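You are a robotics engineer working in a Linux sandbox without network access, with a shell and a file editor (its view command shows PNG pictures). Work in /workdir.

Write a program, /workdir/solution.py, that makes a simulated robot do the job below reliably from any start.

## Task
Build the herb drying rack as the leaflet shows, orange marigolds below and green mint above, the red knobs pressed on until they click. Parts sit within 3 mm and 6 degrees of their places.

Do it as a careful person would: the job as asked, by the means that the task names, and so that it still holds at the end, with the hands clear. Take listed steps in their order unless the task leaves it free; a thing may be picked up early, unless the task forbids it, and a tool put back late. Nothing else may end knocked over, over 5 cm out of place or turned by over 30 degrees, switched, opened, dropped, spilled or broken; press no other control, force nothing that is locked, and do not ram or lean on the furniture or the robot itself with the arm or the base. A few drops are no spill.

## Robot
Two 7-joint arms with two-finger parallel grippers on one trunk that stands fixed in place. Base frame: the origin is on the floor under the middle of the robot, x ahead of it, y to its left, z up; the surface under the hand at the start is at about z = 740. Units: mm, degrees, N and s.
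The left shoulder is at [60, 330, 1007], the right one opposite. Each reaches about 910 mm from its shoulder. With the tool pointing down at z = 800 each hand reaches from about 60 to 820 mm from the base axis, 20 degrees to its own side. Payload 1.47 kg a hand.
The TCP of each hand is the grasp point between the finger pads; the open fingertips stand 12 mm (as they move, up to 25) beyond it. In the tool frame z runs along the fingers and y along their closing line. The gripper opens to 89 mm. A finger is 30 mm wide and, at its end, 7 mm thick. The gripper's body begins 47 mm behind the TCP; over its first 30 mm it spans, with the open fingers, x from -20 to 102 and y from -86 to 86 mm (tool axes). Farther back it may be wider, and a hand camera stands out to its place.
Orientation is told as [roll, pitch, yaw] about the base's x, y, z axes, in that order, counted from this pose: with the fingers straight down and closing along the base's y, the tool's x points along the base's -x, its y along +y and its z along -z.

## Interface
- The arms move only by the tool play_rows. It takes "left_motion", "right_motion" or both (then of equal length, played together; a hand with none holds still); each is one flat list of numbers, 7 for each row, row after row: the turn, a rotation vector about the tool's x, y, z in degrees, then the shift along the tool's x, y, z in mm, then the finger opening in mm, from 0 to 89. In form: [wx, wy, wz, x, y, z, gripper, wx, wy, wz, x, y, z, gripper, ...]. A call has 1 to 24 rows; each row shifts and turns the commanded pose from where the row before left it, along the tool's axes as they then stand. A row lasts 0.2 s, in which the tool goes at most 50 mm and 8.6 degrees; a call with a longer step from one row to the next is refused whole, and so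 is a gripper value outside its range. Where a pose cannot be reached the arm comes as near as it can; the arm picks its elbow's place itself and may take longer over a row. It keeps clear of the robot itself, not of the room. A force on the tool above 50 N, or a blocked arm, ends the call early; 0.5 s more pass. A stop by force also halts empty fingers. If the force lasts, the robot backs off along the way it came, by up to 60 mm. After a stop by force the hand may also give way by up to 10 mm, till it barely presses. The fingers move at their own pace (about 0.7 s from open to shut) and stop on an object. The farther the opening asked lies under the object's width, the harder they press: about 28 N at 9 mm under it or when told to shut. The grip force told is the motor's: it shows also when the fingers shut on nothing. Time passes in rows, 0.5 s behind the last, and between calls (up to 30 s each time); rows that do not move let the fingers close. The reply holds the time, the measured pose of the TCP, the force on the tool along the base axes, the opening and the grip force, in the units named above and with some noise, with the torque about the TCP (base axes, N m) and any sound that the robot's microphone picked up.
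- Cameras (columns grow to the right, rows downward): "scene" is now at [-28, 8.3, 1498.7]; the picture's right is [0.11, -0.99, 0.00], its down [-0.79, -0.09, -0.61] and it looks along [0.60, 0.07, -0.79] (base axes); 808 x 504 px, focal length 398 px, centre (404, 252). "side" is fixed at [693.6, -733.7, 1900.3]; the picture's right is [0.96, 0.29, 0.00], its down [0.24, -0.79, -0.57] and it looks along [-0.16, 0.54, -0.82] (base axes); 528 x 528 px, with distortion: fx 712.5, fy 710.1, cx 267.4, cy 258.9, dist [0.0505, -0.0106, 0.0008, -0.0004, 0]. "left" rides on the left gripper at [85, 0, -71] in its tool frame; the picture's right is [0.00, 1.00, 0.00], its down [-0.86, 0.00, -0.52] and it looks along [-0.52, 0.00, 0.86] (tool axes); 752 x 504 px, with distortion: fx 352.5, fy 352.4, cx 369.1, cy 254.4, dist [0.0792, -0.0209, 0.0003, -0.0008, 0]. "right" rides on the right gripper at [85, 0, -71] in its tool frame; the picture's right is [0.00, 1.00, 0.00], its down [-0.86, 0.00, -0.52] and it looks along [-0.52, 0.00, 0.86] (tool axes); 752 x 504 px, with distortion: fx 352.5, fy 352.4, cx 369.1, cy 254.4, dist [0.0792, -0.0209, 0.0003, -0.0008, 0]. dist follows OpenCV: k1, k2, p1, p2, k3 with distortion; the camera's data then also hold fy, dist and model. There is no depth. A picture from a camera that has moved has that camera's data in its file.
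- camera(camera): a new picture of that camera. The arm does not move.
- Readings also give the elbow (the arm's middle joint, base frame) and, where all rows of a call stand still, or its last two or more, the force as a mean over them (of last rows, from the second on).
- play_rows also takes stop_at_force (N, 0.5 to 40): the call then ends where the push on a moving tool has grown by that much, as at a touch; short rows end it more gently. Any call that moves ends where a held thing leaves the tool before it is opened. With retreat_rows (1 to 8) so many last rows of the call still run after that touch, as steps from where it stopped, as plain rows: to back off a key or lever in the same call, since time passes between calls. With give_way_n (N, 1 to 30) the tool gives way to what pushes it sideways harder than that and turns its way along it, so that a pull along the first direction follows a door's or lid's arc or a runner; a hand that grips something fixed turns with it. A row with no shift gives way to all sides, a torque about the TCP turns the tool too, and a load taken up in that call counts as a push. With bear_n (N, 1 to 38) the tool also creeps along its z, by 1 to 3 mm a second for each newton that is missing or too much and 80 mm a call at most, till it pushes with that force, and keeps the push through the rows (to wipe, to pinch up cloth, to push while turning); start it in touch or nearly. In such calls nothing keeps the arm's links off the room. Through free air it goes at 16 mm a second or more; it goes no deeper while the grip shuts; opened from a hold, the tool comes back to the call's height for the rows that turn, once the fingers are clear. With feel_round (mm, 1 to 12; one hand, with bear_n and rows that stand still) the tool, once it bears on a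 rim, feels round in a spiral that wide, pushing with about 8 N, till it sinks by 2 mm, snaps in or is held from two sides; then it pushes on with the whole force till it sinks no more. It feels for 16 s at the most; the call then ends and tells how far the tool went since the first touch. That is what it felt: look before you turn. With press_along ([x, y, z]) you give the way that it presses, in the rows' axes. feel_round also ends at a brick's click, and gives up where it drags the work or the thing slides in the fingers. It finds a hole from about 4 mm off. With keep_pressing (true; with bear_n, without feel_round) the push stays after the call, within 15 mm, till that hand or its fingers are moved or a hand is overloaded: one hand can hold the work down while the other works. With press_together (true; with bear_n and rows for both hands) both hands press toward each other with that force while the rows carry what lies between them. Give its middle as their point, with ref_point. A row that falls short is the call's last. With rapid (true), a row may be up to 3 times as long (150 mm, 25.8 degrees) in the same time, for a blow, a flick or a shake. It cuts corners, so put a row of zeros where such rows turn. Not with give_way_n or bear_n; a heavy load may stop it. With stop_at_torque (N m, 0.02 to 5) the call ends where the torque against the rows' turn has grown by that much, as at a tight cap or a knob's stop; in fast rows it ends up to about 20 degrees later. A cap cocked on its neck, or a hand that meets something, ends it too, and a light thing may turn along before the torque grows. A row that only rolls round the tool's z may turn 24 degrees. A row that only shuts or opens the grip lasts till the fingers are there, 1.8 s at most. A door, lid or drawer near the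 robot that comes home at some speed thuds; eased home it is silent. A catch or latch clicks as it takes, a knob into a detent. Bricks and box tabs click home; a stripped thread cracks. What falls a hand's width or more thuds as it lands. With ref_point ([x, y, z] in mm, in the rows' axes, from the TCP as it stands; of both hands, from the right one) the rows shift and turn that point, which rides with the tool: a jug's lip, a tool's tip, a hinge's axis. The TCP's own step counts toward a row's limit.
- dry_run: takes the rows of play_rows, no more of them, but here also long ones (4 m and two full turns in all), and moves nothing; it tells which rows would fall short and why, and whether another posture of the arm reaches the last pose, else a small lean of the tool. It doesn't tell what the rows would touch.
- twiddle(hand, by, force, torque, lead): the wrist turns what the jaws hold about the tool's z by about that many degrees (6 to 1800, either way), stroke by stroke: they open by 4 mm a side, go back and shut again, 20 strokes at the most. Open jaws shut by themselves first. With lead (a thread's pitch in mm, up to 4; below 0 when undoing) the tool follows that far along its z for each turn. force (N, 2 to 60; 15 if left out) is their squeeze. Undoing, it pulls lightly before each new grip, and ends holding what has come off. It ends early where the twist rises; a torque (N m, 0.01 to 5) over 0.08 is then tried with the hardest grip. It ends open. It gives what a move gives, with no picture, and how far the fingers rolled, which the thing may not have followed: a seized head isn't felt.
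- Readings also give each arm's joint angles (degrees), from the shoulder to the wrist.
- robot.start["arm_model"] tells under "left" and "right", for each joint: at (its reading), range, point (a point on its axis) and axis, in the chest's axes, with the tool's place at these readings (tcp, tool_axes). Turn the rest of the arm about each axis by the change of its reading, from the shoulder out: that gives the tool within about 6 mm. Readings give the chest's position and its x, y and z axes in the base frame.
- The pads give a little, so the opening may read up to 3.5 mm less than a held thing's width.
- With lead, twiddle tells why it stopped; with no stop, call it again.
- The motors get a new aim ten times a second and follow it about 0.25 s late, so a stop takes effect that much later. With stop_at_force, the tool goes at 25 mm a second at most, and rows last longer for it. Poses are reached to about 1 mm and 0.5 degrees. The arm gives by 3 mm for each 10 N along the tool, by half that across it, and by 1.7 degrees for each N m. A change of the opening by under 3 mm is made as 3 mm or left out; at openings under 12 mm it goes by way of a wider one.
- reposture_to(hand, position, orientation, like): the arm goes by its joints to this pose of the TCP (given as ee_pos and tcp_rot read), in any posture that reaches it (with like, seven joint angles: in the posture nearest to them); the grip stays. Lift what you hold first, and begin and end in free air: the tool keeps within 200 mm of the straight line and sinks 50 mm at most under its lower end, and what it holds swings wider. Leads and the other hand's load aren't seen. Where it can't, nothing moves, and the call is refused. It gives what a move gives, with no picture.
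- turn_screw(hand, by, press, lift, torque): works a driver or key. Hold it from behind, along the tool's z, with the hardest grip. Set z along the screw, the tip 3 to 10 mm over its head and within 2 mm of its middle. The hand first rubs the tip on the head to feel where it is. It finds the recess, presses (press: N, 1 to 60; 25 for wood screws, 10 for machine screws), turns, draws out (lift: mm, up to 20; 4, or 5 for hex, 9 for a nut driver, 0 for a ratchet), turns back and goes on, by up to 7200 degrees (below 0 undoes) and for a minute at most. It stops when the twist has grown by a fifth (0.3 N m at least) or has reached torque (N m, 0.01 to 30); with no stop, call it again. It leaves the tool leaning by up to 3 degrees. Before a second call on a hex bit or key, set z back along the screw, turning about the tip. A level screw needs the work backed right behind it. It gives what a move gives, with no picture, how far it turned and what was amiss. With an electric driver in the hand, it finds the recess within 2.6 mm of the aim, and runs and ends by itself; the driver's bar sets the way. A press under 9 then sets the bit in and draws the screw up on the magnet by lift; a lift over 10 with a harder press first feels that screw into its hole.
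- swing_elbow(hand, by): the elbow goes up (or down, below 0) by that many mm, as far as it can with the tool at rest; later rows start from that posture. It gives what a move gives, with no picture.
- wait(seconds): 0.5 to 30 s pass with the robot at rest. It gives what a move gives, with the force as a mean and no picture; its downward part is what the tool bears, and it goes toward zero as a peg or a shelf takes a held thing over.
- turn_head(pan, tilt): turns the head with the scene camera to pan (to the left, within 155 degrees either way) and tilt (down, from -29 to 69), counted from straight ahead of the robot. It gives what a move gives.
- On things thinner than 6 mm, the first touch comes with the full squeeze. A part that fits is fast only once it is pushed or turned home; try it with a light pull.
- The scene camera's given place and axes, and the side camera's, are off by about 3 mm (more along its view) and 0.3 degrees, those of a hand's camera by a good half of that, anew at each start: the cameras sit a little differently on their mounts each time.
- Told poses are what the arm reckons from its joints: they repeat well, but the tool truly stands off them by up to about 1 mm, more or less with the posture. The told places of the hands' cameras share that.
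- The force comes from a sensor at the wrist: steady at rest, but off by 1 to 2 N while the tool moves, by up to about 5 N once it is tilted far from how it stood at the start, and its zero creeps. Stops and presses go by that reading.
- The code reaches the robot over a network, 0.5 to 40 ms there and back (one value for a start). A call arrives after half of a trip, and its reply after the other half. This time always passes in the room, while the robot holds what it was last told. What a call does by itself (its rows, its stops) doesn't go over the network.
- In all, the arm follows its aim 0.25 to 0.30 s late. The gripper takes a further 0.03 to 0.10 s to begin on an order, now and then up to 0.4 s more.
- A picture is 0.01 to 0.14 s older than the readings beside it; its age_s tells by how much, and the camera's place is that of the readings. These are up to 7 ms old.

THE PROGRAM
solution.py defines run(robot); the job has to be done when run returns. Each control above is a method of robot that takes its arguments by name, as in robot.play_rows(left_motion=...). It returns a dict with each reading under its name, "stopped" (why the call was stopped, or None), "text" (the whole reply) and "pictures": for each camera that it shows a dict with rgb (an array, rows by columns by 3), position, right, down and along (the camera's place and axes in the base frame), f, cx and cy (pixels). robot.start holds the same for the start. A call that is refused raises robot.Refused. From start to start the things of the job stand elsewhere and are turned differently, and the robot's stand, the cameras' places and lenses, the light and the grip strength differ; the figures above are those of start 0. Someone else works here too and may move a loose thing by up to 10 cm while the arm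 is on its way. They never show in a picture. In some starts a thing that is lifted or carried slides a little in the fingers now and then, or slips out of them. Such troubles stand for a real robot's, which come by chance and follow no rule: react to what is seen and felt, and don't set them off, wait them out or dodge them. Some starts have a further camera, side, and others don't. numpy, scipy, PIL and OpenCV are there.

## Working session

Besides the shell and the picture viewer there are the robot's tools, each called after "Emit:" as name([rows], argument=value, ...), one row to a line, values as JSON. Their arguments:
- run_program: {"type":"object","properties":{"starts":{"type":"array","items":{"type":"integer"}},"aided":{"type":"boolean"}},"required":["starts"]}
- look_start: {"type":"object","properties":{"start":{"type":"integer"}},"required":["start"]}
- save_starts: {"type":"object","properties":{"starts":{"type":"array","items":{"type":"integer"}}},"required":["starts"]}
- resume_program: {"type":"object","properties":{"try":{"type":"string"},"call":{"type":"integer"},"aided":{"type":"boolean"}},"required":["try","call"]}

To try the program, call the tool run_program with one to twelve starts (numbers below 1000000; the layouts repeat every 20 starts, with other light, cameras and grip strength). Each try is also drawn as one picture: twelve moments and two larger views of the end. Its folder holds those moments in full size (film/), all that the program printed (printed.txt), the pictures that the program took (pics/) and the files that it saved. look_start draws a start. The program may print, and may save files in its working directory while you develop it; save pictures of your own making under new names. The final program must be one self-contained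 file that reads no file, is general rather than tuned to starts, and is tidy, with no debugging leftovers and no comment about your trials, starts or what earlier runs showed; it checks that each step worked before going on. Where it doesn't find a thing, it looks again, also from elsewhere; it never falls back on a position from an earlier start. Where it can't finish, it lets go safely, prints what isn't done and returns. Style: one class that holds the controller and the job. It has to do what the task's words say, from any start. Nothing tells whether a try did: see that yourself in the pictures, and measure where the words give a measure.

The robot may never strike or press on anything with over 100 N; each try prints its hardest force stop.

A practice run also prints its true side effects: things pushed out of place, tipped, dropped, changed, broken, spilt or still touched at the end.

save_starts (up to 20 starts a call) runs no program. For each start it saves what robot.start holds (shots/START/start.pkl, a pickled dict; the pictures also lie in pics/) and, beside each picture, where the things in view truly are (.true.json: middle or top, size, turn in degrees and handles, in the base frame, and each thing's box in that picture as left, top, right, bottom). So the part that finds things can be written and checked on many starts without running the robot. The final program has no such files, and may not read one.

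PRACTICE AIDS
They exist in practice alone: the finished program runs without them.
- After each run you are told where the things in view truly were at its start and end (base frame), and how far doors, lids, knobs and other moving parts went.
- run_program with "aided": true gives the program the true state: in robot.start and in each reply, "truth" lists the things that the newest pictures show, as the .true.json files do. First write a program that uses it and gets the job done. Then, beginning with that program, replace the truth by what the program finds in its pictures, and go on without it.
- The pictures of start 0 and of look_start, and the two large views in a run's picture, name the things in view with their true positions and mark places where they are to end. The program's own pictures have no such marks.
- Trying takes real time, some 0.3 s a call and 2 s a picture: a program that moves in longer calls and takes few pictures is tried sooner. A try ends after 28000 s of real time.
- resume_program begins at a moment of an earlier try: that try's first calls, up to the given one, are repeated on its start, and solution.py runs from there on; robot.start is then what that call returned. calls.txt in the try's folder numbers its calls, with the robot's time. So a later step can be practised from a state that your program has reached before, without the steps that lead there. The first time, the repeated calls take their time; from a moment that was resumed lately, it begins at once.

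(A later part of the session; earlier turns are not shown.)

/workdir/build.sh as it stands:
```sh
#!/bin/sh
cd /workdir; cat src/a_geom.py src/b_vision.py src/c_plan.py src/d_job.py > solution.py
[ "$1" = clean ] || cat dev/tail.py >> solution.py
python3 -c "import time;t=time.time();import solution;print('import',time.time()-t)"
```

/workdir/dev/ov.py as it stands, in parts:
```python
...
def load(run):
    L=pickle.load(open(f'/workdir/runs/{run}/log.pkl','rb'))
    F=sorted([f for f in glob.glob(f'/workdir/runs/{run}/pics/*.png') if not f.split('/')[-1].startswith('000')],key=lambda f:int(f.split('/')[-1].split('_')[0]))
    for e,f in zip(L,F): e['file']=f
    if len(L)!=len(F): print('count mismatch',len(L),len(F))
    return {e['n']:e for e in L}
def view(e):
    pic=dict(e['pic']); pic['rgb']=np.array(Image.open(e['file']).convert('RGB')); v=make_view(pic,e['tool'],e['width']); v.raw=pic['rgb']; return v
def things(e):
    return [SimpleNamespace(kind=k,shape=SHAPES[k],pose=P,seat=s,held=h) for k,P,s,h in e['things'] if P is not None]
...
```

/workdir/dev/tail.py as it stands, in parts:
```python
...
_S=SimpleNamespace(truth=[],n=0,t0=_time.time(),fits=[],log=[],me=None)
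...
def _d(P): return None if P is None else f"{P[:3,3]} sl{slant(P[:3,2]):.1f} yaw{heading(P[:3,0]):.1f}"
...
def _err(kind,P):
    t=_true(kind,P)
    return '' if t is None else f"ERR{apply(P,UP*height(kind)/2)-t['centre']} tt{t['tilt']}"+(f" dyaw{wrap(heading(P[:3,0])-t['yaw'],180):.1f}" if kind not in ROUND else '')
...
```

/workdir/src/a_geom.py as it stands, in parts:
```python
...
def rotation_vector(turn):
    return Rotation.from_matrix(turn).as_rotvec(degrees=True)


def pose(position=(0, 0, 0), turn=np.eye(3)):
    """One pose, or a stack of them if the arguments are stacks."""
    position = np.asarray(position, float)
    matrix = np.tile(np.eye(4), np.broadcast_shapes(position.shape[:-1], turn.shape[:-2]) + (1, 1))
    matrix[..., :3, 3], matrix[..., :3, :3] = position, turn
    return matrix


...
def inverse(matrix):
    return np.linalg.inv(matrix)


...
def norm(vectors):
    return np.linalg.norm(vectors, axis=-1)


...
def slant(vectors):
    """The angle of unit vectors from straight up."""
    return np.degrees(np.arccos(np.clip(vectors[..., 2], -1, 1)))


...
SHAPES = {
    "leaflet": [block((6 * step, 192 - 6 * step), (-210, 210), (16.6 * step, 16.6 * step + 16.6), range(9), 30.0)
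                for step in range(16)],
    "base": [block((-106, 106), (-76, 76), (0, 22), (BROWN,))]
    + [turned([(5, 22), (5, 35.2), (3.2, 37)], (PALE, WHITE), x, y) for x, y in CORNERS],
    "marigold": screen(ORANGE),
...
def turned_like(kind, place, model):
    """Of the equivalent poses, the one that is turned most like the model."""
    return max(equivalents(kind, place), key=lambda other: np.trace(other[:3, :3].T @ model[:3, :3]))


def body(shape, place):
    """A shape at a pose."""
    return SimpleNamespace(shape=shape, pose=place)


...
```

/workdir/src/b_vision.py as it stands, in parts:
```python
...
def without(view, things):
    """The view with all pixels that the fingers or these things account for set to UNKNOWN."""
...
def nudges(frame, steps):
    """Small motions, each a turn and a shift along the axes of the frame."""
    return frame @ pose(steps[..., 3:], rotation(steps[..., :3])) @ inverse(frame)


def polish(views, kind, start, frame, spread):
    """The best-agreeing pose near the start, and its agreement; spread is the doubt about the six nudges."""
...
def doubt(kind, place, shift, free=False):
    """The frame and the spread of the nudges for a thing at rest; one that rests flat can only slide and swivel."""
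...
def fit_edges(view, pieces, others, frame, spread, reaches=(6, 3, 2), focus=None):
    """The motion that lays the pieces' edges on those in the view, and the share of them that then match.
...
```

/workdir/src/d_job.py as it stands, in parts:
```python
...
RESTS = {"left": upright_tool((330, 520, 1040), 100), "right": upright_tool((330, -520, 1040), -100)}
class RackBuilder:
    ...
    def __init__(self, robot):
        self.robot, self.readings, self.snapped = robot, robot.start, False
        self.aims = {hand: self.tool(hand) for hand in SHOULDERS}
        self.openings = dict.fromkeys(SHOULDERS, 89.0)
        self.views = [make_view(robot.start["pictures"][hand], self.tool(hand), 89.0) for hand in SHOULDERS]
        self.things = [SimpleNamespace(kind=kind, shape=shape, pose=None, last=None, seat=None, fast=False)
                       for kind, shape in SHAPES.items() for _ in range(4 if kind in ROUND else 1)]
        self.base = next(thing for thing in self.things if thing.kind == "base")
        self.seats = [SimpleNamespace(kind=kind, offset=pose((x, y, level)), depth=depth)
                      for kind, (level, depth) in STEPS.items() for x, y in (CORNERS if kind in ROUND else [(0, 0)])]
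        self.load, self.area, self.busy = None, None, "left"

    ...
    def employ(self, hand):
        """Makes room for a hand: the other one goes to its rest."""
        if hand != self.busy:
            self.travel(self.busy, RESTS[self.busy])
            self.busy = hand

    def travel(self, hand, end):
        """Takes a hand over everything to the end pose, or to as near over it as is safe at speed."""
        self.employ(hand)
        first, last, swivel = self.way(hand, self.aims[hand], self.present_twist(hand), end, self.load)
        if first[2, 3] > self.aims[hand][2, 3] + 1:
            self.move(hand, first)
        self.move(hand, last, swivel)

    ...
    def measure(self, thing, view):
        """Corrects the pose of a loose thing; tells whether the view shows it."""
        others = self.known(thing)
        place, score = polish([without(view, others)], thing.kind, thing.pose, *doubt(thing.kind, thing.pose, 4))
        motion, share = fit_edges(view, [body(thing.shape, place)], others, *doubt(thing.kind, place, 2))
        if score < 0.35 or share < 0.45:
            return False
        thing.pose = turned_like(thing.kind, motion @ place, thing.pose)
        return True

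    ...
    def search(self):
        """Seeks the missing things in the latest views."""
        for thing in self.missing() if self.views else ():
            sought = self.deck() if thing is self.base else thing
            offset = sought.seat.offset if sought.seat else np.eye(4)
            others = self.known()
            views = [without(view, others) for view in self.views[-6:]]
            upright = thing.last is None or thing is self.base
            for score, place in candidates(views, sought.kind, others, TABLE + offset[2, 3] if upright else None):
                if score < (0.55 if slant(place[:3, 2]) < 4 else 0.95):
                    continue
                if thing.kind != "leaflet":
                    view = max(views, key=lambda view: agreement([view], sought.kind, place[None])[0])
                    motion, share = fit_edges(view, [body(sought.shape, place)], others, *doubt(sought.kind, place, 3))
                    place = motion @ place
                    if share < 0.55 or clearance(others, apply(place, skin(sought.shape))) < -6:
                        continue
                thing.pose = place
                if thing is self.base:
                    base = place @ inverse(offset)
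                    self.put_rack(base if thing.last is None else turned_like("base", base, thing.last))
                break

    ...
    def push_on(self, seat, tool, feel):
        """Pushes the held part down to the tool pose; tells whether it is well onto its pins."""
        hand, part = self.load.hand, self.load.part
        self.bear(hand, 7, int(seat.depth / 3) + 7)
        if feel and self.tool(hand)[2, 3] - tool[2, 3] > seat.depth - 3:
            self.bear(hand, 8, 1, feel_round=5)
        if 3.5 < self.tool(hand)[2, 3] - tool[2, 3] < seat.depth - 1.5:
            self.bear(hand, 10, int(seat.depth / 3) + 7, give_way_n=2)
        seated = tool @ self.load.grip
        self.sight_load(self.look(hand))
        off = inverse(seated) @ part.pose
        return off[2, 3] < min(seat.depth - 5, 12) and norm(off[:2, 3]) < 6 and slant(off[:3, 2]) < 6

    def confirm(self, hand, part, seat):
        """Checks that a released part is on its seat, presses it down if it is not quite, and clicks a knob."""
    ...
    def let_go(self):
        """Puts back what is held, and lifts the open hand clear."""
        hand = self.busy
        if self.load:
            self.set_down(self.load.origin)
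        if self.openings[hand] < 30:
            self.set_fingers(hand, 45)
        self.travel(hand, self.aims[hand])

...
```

View /tmp/m.png

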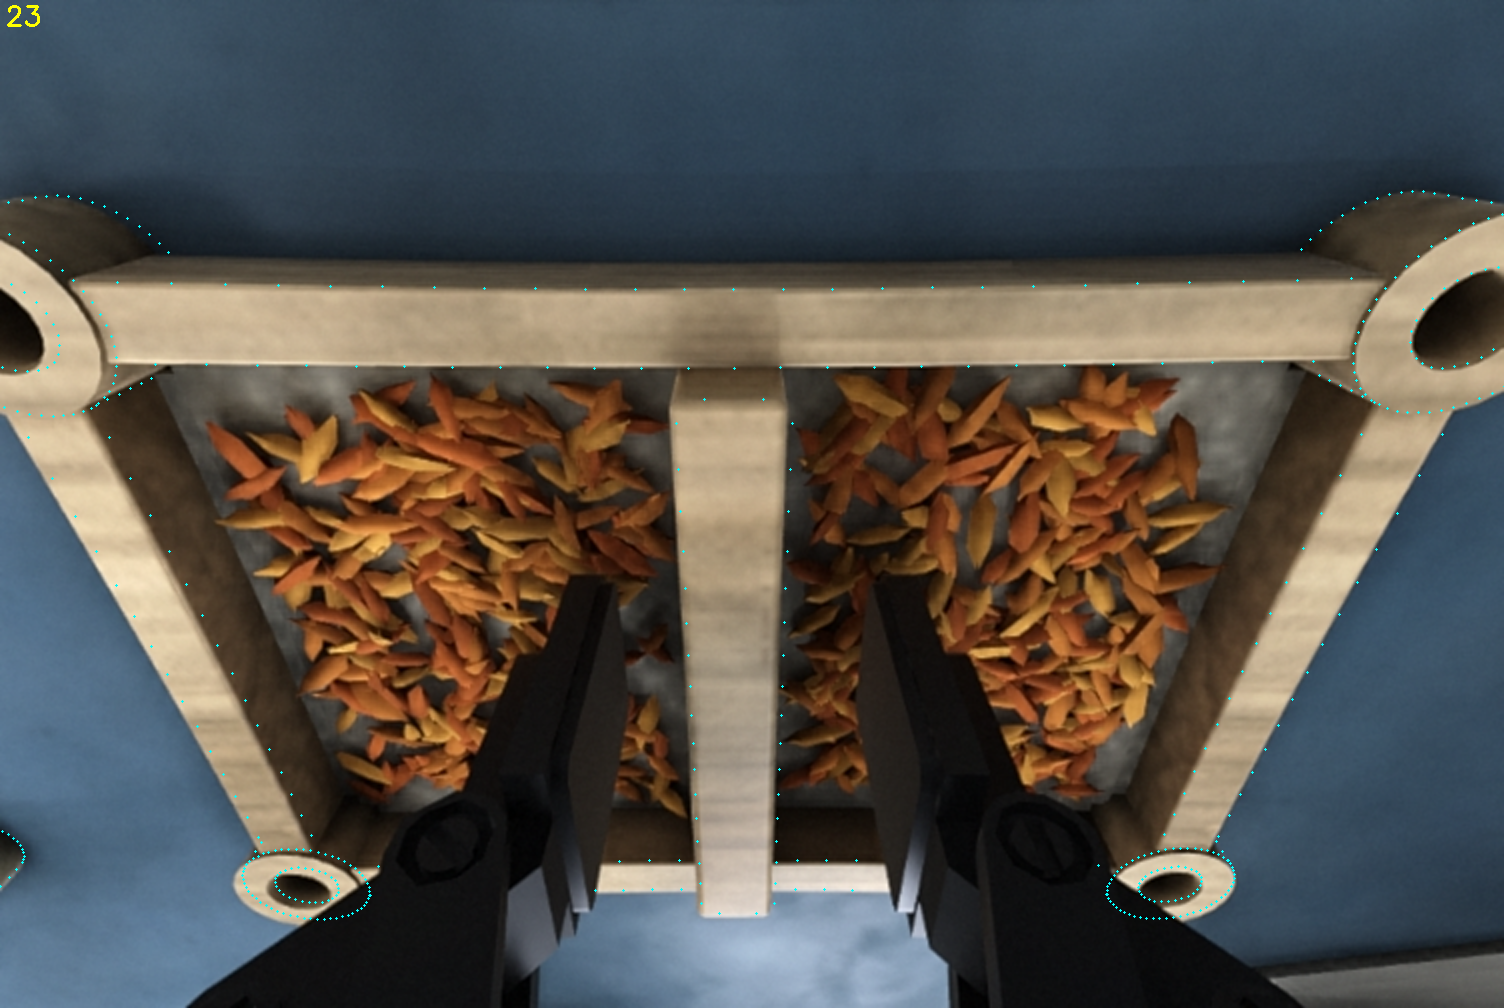

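```bash
cd /workdir && cut -c1-200 runs/009_start0/printed.txt | sed -n 220,232p; python3 - <<'E'
import sys; sys.path[:0]=['dev']
from ov import *
L=load('009_start0')
for n in range(92,106):
    e=L[n]; print(n,e['tool'][:3,3],'lean',round(slant(-e['tool'][:3,2]),1),e['tool'][:3,2]*57.3,[ (t['centre'],t['tilt']) for t in e['truth'] if t['name']=='post knob' and norm(np.array(t['centre'])-e['tool'][:3,3])<60])
E
python3 dev/ov.py 009_start0 1 95 96 97 98
```

```text
[458s r993 p92]   measure knob True [1.0] [ 428.1 -283.2  740. ] sl0.0 yaw90.0 ERR[ 1.1 -2.2 -0. ] tt0
[466s r1003 p93]   measure knob True [0.94] [ 427.8 -282.5  740. ] sl0.0 yaw90.0 ERR[ 0.8 -1.5 -0. ] tt0
[468s r1007 p94]   measure knob True [0.97] [ 428. -282.  740.] sl0.0 yaw90.0 ERR[ 1. -1. -0.] tt0
[476s r1022 p95]   load True [0.92, 0.92] grip [-5.4  0.2 32.2] axis[15.5 -0.3] ERR[ 0.2 -0.4 -1. ] tt1
[476s r1022 p95]   rack [0.74, 0.85] [703.7 127.9 915.4] sl0.2 yaw119.6 ERR[ 1.2 -1.6  1.1] tt0 dyaw-0.4
[478s r1036 p95]   play left {'bear_n': 7} [702.1, 131.8, 946.7] F [-1.1, 0.3, 7.4] w 23.6 None None
[481s r1038 p96]   load True [0.82, 0.82] grip [-2.3  0.3 31.7] axis[ 8.3 -0.2] ERR[ 1.4 -1.5  0.5] tt1
[481s r1038 p96]   push_on False left -1.1 xy [0.2 0.8]
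[484s r1049 p97]   load True [0.92, 0.92] grip [-5.7  0.2 32.7] axis[15.3 -0.3] ERR[ 0.1  0.3 -1.1] tt7
[484s r1049 p97]   rack [0.75, 0.83] [703.5 127.9 915.2] sl0.1 yaw119.7 ERR[ 0.8 -1.8  1. ] tt0 dyaw-0.3
[486s r1063 p97]   play left {'bear_n': 7} [702.3, 131.1, 946.8] F [-1.4, 0.4, 7.1] w 23.6 None None
[489s r1065 p98]   load True [0.77, 0.77] grip [-2.4  0.4 31.7] axis[ 8.8 -0.3] ERR[ 0.5 -1.   0.5] tt0
[489s r1065 p98]   push_on False left -1.4 xy [0.4 0.3]
92 [ 425.8 -279.9  976.1] lean 14.9 [ -0.1 -14.7 -55.4] []
93 [ 428.6 -279.8  808.9] lean 14.9 [ -0.2 -14.7 -55.4] [([427.0, -281.0, 754.0], 0)]
94 [ 428.3 -279.8  771.9] lean 14.9 [ -0.2 -14.7 -55.4] [([427.0, -281.0, 754.0], 0)]
95 [698.7 130.5 986.5] lean 15.0 [  7.3 -12.9 -55.3] [([700.0, 128.0, 969.0], 1)]
96 [702.1 131.8 946.7] lean 16.4 [  8.4 -13.8 -55. ] [([703.0, 129.0, 929.0], 1)]
97 [702.7 130.2 989.1] lean 8.7 [  4.4  -7.5 -56.6] [([703.0, 129.0, 971.0], 7)]
98 [702.3 131.1 946.8] lean 15.9 [  8.3 -13.3 -55.1] [([704.0, 128.0, 929.0], 0)]
99 [702.5 129.5 989.1] lean 9.0 [  4.8  -7.6 -56.6] [([703.0, 128.0, 971.0], 7)]
100 [702.9 130.3 947. ] lean 15.5 [  8.  -13.  -55.2] [([704.0, 127.0, 930.0], 1)]
101 [703.3 130.4 990.2] lean 9.1 [  4.9  -7.6 -56.6] [([703.0, 129.0, 972.0], 7)]
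102 [703.3 130.8 947. ] lean 16.0 [  8.1 -13.6 -55.1] [([705.0, 128.0, 930.0], 0)]
103 [703.5 129.3 989.5] lean 9.2 [  4.7  -7.9 -56.6] [([705.0, 126.0, 972.0], 9)]
104 [701.9 132.7 946. ] lean 16.9 [  8.6 -14.3 -54.8] [([705.0, 127.0, 930.0], 1)]
105 [701.8 133.7 993.9] lean 16.9 [  8.6 -14.3 -54.8] []
```

View /tmp/m.png

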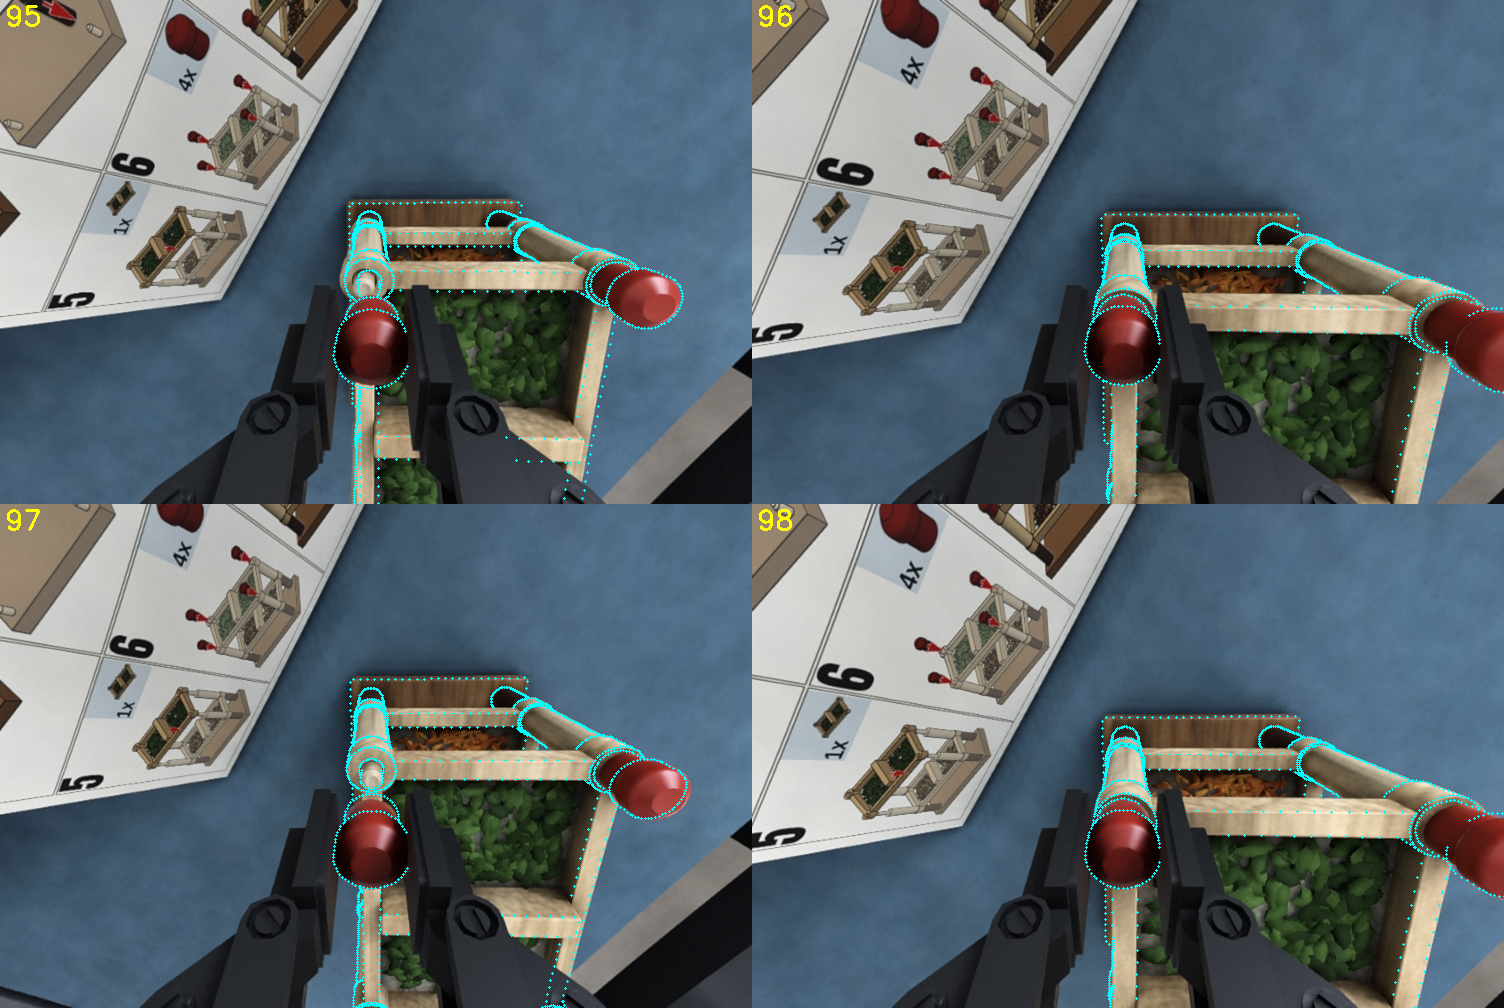

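```bash
cd /workdir && cut -c1-200 runs/009_start1/printed.txt | sed -n 17,90p
```

```text
[10s r19 p1] found short [333.1  73.3 740. ] sl0.0 yaw-0.0 ERR[-3.9  5.3  0.5] tt0
[10s r19 p1] found long [ 365. -261.  740.] sl0.0 yaw0.0 ERR[-2. -6.  0.] tt0
[10s r23 p1] dry left hand would fall short: row 14, 15, 16 (row 14: the arm would meet the other arm; short by 9.0 mm and 0.0 degrees; no clear posture reaches the last pose from here; it does with t
[10s r26 p1] dry left hand would fall short: row 14, 15, 16 (row 14: the arm would meet the other arm; short by 10.0 mm and 0.0 degrees; no clear posture reaches the last pose from here; it does with 
[10s r29 p1] dry left hand would fall short: row 14, 15, 16 (row 14: the arm would meet the other arm; short by 8.0 mm and 1.0 degrees; no clear posture reaches the last pose from here; it does with t
[10s r32 p1] dry left hand would fall short: row 14, 15, 16 (row 14: the arm would meet the other arm; short by 10.0 mm and 2.0 degrees; no clear posture reaches the last pose from here; it does with 
[17s r38 p1] PLAN short [398.2  78.9 740. ] seat right cost 0.1 to [484.4  39.  762. ] twist 295>290 lean 0>0 w21
[19s r42 p2]   measure short True [0.91] [399.1  76.1 740. ] sl0.0 yaw-15.0 ERR[ 0.1 -0.9  0.5] tt0
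[19s r42 p2]   measure knob False [0.71] [282.5  71.7 740. ] sl0.0 yaw0.0 ERR[-3.5  6.7 -0. ] tt0
[23s r49 p3]   measure short True [0.75] [400.8  75.7 740. ] sl0.0 yaw-15.0 ERR[ 1.8 -1.3  0.5] tt0
[23s r49 p3]   measure knob False [0.36] [399.  201.4 740. ] sl0.0 yaw-0.0 ERR[ 0.   2.4 -0. ] tt0
[23s r49 p3]   measure knob False [0.0] [282.5  71.7 740. ] sl0.0 yaw0.0 ERR[-3.5  6.7 -0. ] tt0
[23s r49 p3]   measure short False [0.37] [335.5  67.  740. ] sl0.0 yaw0.0 ERR[-1.5 -1.   0.5] tt0
[29s r60 p4]   load True [0.88, 0.91] grip [ 0.3 -0.8 49.1] axis[ 0.7 -0.6] ERR[ 0.3 -1.1  2.3] tt1
[29s r60 p4]   rack [0.92, 0.9] [483.2  37.1 766.2] sl0.0 yaw16.0 ERR[-1.2  0.1  4.7] tt0 dyaw0.0
[30s r68 p4]   play right {'bear_n': 7} [485.4, 37.3, 814.1] F [2.6, -1.7, 1.4] w 20.7 None None
[33s r70 p5]   load True [0.86, 0.84] grip [ 0.7 -0.5 47.7] axis[ 0.6 -0.2] ERR[-0.   0.2  3.9] tt1
[33s r70 p5]   push_on True left -1.2 xy [ 0.7 -0.5]
[36s r75 p6]   rack [0.87, 0.89] [482.9  37.9 765.9] sl0.1 yaw15.8 ERR[-1.2  0.7  4.4] tt0 dyaw-0.2
[36s r76 p6] SEATED short [0.87, 0.89, 0.9, 0.89] True ERR[-1.   0.9  0.5] tt0
[36s r77 p6] PLAN short [646.4 -15.1 740. ] seat right cost 0.0 to [451.4 149.5 762. ] twist 287>280 lean 0>0 w21
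[38s r80 p7]   measure short True [0.87] [651.2 -16.9 740. ] sl0.0 yaw-45.0 ERR[ 1.2 -0.9  0.5] tt0
[43s r88 p8]   measure short True [0.72] [651.1 -17.8 740. ] sl0.0 yaw-45.0 ERR[ 1.1 -1.8  0.5] tt0
[49s r101 p9]   load True [0.9, 0.9] grip [-0.3 -1.2 49.3] axis[ 0.7 -0.3] ERR[ 0.5 -0.5  2.6] tt0
[49s r101 p9]   rack [0.82, 0.86] [450.9 147.9 765.1] sl0.0 yaw15.7 ERR[-1.7 -1.1  3.6] tt0 dyaw-0.3
[51s r109 p9]   play right {'bear_n': 7} [453.0, 148.9, 814.4] F [2.4, -1.5, 0.9] w 20.7 None None
[54s r112 p10]   load True [0.89, 0.88] grip [ 1.  -1.2 47.8] axis[ 0.2 -0.1] ERR[-0.7 -0.6  4.1] tt0
[54s r112 p10]   push_on True left -0.1 xy [ 1.2 -0. ]
[56s r117 p11]   rack [0.95, 0.97] [451.1 148.3 766.2] sl0.4 yaw16.1 ERR[-1.3  0.   4.5] tt0 dyaw0.1
[56s r117 p11] SEATED short [0.95, 0.97, 0.92, 0.71] True ERR[-0.9  0.5  0.5] tt0
[63s r127 p11] PLAN short [335.5  67.  740. ] seat left cost 0.0 to [652.4  85.8 762. ] twist 59>69 lean 0>0 w21
[67s r133 p12]   measure short True [0.78] [336.2  67.8 740. ] sl0.0 yaw15.0 ERR[-0.8 -0.2  0.5] tt0
[72s r140 p13]   measure short True [0.81] [336.2  67.6 740. ] sl0.0 yaw15.0 ERR[-0.8 -0.4  0.5] tt0
[79s r154 p14]   load True [0.79, 0.83] grip [-2.6 -0.6 55.6] axis[0.3 0.2] ERR[ 0.9  0.9 -3.6] tt0
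[79s r154 p14]   rack [0.83, 0.85] [654.4  85.8 759.2] sl0.2 yaw16.2 ERR[ 0.7 -0.  -2.5] tt0 dyaw0.2
[81s r163 p14]   play left {'bear_n': 7} [652.8, 84.8, 814.2] F [-4.1, 1.9, 8.2] w 20.7 None None
[84s r165 p15]   load True [0.89, 0.89] grip [-2.2 -0.5 55. ] axis[-0.1  0.2] ERR[ 0.6  1.1 -2.3] tt0
[84s r165 p15]   push_on True left -0.6 xy [0.3 0.1]
[87s r171 p16]   rack [0.84, 0.87] [652.4  82.8 760.2] sl0.1 yaw15.8 ERR[-1.1 -2.4 -1.3] tt0 dyaw-0.2
[87s r171 p16] SEATED short [0.84, 0.87, 0.82, 0.79] True ERR[-1.6 -2.3  0.5] tt0
[87s r174 p16] PLAN short [422.  534.5 740. ] seat left cost 0.0 to [620.8 194.4 762. ] twist 76>74 lean 0>0 w21
[93s r181 p17]   measure short True [0.68] [424.  536.1 740. ] sl0.0 yaw105.0 ERR[1.  0.1 0.5] tt0
[93s r182 p17]   measure knob False [0.44] [361.7 423.7 740. ] sl0.0 yaw0.0 ERR[-1.3 -1.3 -0. ] tt0
[97s r188 p18]   measure short True [0.67] [423.6 536.1 740. ] sl0.0 yaw105.0 ERR[0.6 0.1 0.5] tt0
[97s r188 p18]   measure knob False [0.37] [361.7 423.7 740. ] sl0.0 yaw0.0 ERR[-1.3 -1.3 -0. ] tt0
[97s r189 p18]   measure long False [0.18] [483.  464.3 740. ] sl0.0 yaw-0.0 ERR[-0.1  0.3 -0. ] tt0
[105s r204 p19]   load True [0.86, 0.9] grip [-0.6 -0.8 54.5] axis[-0.5  0.4] ERR[ 0.6  0.8 -3.4] tt0
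[105s r204 p19]   rack [0.86, 0.94] [621.  196.4 758.7] sl0.3 yaw16.2 ERR[-0.4 -0.8 -2.5] tt0 dyaw0.2
[107s r213 p19]   play left {'bear_n': 7} [621.0, 196.6, 813.8] F [0.9, 2.4, 2.7] w 20.7 None None
[110s r215 p20]   load True [0.8, 0.79] grip [-0.9 -0.6 54.7] axis[-0.3  0.3] ERR[ 0.8  1.5 -3.4] tt1
[110s r215 p20]   push_on True left 0.6 xy [0.5 0.9]
[112s r220 p21]   rack [0.89, 0.89] [620.5 196.5 757.3] sl0.5 yaw16.4 ERR[-0.5 -1.  -3.7] tt0 dyaw0.4
[112s r220 p21] SEATED short [0.89, 0.89, 0.96, 0.9] True ERR[-0.7 -0.5  0.5] tt0
[112s r221 p21] PLAN marigold [633.  383.4 740. ] seat left cost 0.3 to [552.3 116.  812. ] twist 170>130 lean 0>0 w14
[116s r228 p22]   measure marigold True [0.53] [637.7 386.9 740. ] sl0.0 yaw84.9 ERR[ 0.7  1.9 -0. ] tt0 dyaw-0.1
[121s r235 p23]   measure marigold False [0.39] [637.7 386.9 740. ] sl0.0 yaw84.9 ERR[ 0.7  1.9 -0. ] tt0 dyaw-0.1
[121s r235 p23] LOSE marigold [637.7 386.9 740. ] sl0.0 yaw84.9
Trying again: a marigold screen is not where it was.
[122s r238 p23] missing ['marigold'] []
[125s r244 p24] look_at [637.7 386.9] left [ 644.6  347.4 1060. ]
[125s r245 p24] found marigold [638.4 383.6 740. ] sl0.0 yaw84.9 ERR[ 1.4 -1.4 -0. ] tt0 dyaw-0.1
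[125s r246 p24] PLAN marigold [638.4 383.6 740. ] seat left cost 0.3 to [552.3 116.  812. ] twist 170>130 lean 0>0 w14
[129s r251 p25]   measure marigold True [0.57] [637.2 386.7 740. ] sl0.0 yaw85.0 ERR[ 0.2  1.7 -0. ] tt0 dyaw-0.0
[133s r258 p26]   measure marigold False [0.32] [637.2 386.7 740. ] sl0.0 yaw85.0 ERR[ 0.2  1.7 -0. ] tt0 dyaw-0.0
[133s r258 p26] LOSE marigold [637.2 386.7 740. ] sl0.0 yaw85.0
Trying again: a marigold screen is not where it was.
[135s r260 p26] missing ['marigold'] []
[137s r265 p27] look_at [637.2 386.7] left [ 644.   347.5 1059.8]
[137s r266 p27] found marigold [638.2 383.4 740. ] sl0.0 yaw84.9 ERR[ 1.2 -1.6 -0. ] tt0 dyaw-0.1
[137s r267 p27] PLAN marigold [638.2 383.4 740. ] seat left cost 0.3 to [552.3 116.  812. ] twist 170>130 lean 0>0 w14
[141s r272 p28]   measure marigold True [0.56] [637.6 386.6 740. ] sl0.0 yaw84.9 ERR[ 0.6  1.6 -0. ] tt0 dyaw-0.1
[145s r278 p29]   measure marigold False [0.28] [637.6 386.6 740. ] sl0.0 yaw84.9 ERR[ 0.6  1.6 -0. ] tt0 dyaw-0.1
[145s r278 p29] LOSE marigold [637.6 386.6 740. ] sl0.0 yaw84.9
Trying again: a marigold screen is not where it was.
```

```bash
cd /workdir && python3 - <<'E'
p='src/d_job.py'; s=open(p).read()
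s=s.replace('''        if hand != self.busy:
            self.travel(self.busy, RESTS[self.busy])
            self.busy = hand
''','''        if hand != self.busy:
            self.busy = "left" if hand == "right" else "right"
            self.travel(self.busy, RESTS[self.busy])
            self.busy = hand
''')
s=s.replace('''self.load, self.area, self.busy = None, None, "left"''','''self.load, self.area, self.busy = None, None, None''')
s=s.replace('''        motion, share = fit_edges(view, [body(thing.shape, place)], others, *doubt(thing.kind, place, 2))
        if score < 0.35 or share < 0.45:
            return False
        thing.pose = turned_like(thing.kind, motion @ place, thing.pose)
''','''        place, share = fit_resting(view, thing.kind, place, others)
        if score < 0.35 or share < 0.45:
            return False
        thing.pose = turned_like(thing.kind, place, thing.pose)
''')
s=s.replace('''                    motion, share = fit_edges(view, [body(sought.shape, place)], others, *doubt(sought.kind, place, 3))
                    place = motion @ place
''','''                    place, share = fit_resting(view, sought.kind, place, others)
''')
s=s.replace('''        off = inverse(seated) @ part.pose
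        return off[2, 3] < min(seat.depth - 5, 12) and norm(off[:2, 3]) < 6 and slant(off[:3, 2]) < 6
''','''        off = inverse(seated) @ part.pose
        askew = norm(off[:2, 3]) > 6 or slant(off[:3, 2]) > (15 if part.kind == "knob" else 6)
        return off[2, 3] < min(seat.depth - 5, 12) and not askew
''')
s=s.replace('''        hand = self.busy
        if self.load:''','''        hand = self.busy or "left"
        if self.load:''')
open(p,'w').write(s)
p='src/b_vision.py'; s=open(p).read()
s+='''

def fit_resting(view, kind, place, others):
    """The pose of a resting thing and the share of its edges that match.

    The camera sits a little off its told place, so a flat-resting thing may seem raised or tilted; that is undone."""
    frame, spread = doubt(kind, place, 2.5)
    motion, share = fit_edges(view, [body(SHAPES[kind], place)], others, frame,
                              np.maximum(spread, (0.3, 0.3, 0, 0, 0, 2.5)), (9, 5, 3, 2))
    step = inverse(frame) @ motion @ frame
    steps = np.r_[rotation_vector(step[:3, :3]), step[:3, 3]]
    return nudges(frame, steps * (spread > 0.1)) @ place, share
'''
open(p,'w').write(s)
E
./build.sh; cat > dev/t_meas.py <<'E'
import sys; sys.path[:0]=['dev']
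from ov import *
L=load(sys.argv[1])
for n in map(int,sys.argv[2:]):
    e=L[n]; v=view(e); T=things(e); S._S.truth=e['truth']
    for t in T:
        if norm(t.pose[:2,3]-e['tool'][:2,3])<40 and not t.held and t.kind!='leaflet':
            o=[x for x in T if x is not t]
            P,sc=polish([without(v,o)],t.kind,t.pose,*doubt(t.kind,t.pose,4)); P,sh=fit_resting(v,t.kind,P,o)
            print(n,t.kind,round(sc,2),round(sh,2),S._d(P),S._err(t.kind,P))
E
python3 dev/t_meas.py 009_start0 1 2 21 22 23 47 48 68 69 70 74 75 76 86 87; python3 dev/t_meas.py 009_start1 2 3 7 8 12 13 17 18 22 23 25 26
```

```text
import 0.9531383514404297
1 short 0.9 0.89 [424.5 202.2 740. ] sl0.0 yaw45.0 ERR[-0.5  0.2  0.5] tt0
2 short 1.0 0.88 [424.1 201.4 740. ] sl0.0 yaw45.0 ERR[-0.9 -0.6  0.5] tt0
21 marigold 1.02 0.97 [727.6 427.9 740. ] sl0.0 yaw161.4 ERR[ 0.6  3.8 -0. ] tt0 dyaw0.4
22 marigold 0.8 0.9 [727.8 427.3 740. ] sl0.0 yaw161.4 ERR[0.8 3.3 0. ] tt0 dyaw0.4
23 marigold 0.68 0.66 [728.2 426.9 740. ] sl0.0 yaw161.2 ERR[1.2 2.9 0. ] tt0 dyaw0.2
47 long 1.0 0.97 [550.4 419.5 740. ] sl0.0 yaw-150.0 ERR[2.4 1.5 0. ] tt0
48 long 1.0 0.97 [549.9 418.9 740. ] sl0.0 yaw-150.0 ERR[1.9 0.8 0. ] tt0
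68 mint 0.77 1.0 [ 594.  -169.4  740. ] sl0.0 yaw-77.0 ERR[-2.   0.6  0. ] tt0 dyaw0.0
69 mint 0.93 0.74 [ 593.7 -169.1  740. ] sl0.0 yaw-77.0 ERR[-2.3  0.9  0. ] tt0 dyaw-0.0
70 mint 0.6 0.93 [ 594.6 -169.   740. ] sl0.0 yaw-77.0 ERR[-1.4  1.  -0. ] tt0 dyaw-0.0
74 knob 1.0 0.87 [348.2 149.5 740. ] sl0.0 yaw30.0 ERR[-1.8  0.5 -0. ] tt0
75 knob 1.0 0.97 [350.1 150.2 740. ] sl0.0 yaw30.0 ERR[ 0.1  1.1 -0. ] tt0
76 knob 1.0 0.87 [349.8 150.2 740. ] sl0.0 yaw30.0 ERR[-0.2  1.2 -0. ] tt0
86 knob 1.0 0.85 [405.8  78.8 740. ] sl0.0 yaw30.0 ERR[-1.2 -0.2 -0. ] tt0
87 knob 1.0 0.98 [407.6  79.3 740. ] sl0.0 yaw30.0 ERR[ 0.6  0.3 -0. ] tt0
2 short 0.77 0.9 [398.3  76.4 740. ] sl0.0 yaw-15.0 ERR[-0.7 -0.6  0.5] tt0
3 short 1.0 0.94 [398.7  76.3 740. ] sl0.0 yaw-15.0 ERR[-0.3 -0.7  0.5] tt0
7 short 0.91 0.87 [650.6 -16.3 740. ] sl0.0 yaw-45.0 ERR[ 0.6 -0.3  0.5] tt0
8 short 0.68 0.93 [649.5 -16.2 740. ] sl0.0 yaw-45.0 ERR[-0.5 -0.2  0.5] tt0
12 short 0.85 0.92 [337.8  68.2 740. ] sl0.0 yaw15.0 ERR[0.8 0.2 0.5] tt0
13 short 0.79 0.96 [337.5  67.9 740. ] sl0.0 yaw15.0 ERR[ 0.5 -0.1  0.5] tt0
17 short 0.91 0.88 [423.7 537.6 740. ] sl0.0 yaw105.0 ERR[0.7 1.6 0.5] tt0
18 short 1.0 0.84 [423.2 537.8 740. ] sl0.0 yaw105.0 ERR[0.2 1.8 0.5] tt0
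22 marigold 0.99 0.96 [637.3 386.2 740. ] sl0.0 yaw84.9 ERR[0.3 1.2 0. ] tt0 dyaw-0.1
23 marigold 0.74 0.87 [636.7 386.1 740. ] sl0.0 yaw84.9 ERR[-0.3  1.1 -0. ] tt0 dyaw-0.1
25 marigold 1.01 0.95 [636.8 386.3 740. ] sl0.0 yaw84.9 ERR[-0.2  1.3 -0. ] tt0 dyaw-0.1
26 marigold 0.71 0.88 [636.8 386.2 740. ] sl0.0 yaw84.9 ERR[-0.2  1.2 -0. ] tt0 dyaw-0.1
```

```bash
cd /workdir; cat > dev/rs.py <<'E'
import sys,glob,re
for d in sorted(glob.glob(f'/workdir/runs/{sys.argv[1]}_start*'),key=lambda d:int(d.split('start')[-1])):
    print('=====',d.split('/')[-1])
    L=open(d+'/printed.txt').read().splitlines()
    for l in L:
        if re.search(r'LOSE|Trying|Giving|Not done|built|push_on False|relay|None$|stopped|thud|Error|missing|look_at',l) and ('None None' not in l) or ('found' in l and ' p0]' not in l): print(l[:int(sys.argv[2]) if len(sys.argv)>2 else 170])
    print('dry fails',sum('] dry ' in l for l in L),'give_way',sum('give_way' in l for l in L),'feel',sum('feel_round' in l for l in L),'last',[l[:22] for l in L if l.startswith('[')][-1:])
E
```

```text
(no output)
```

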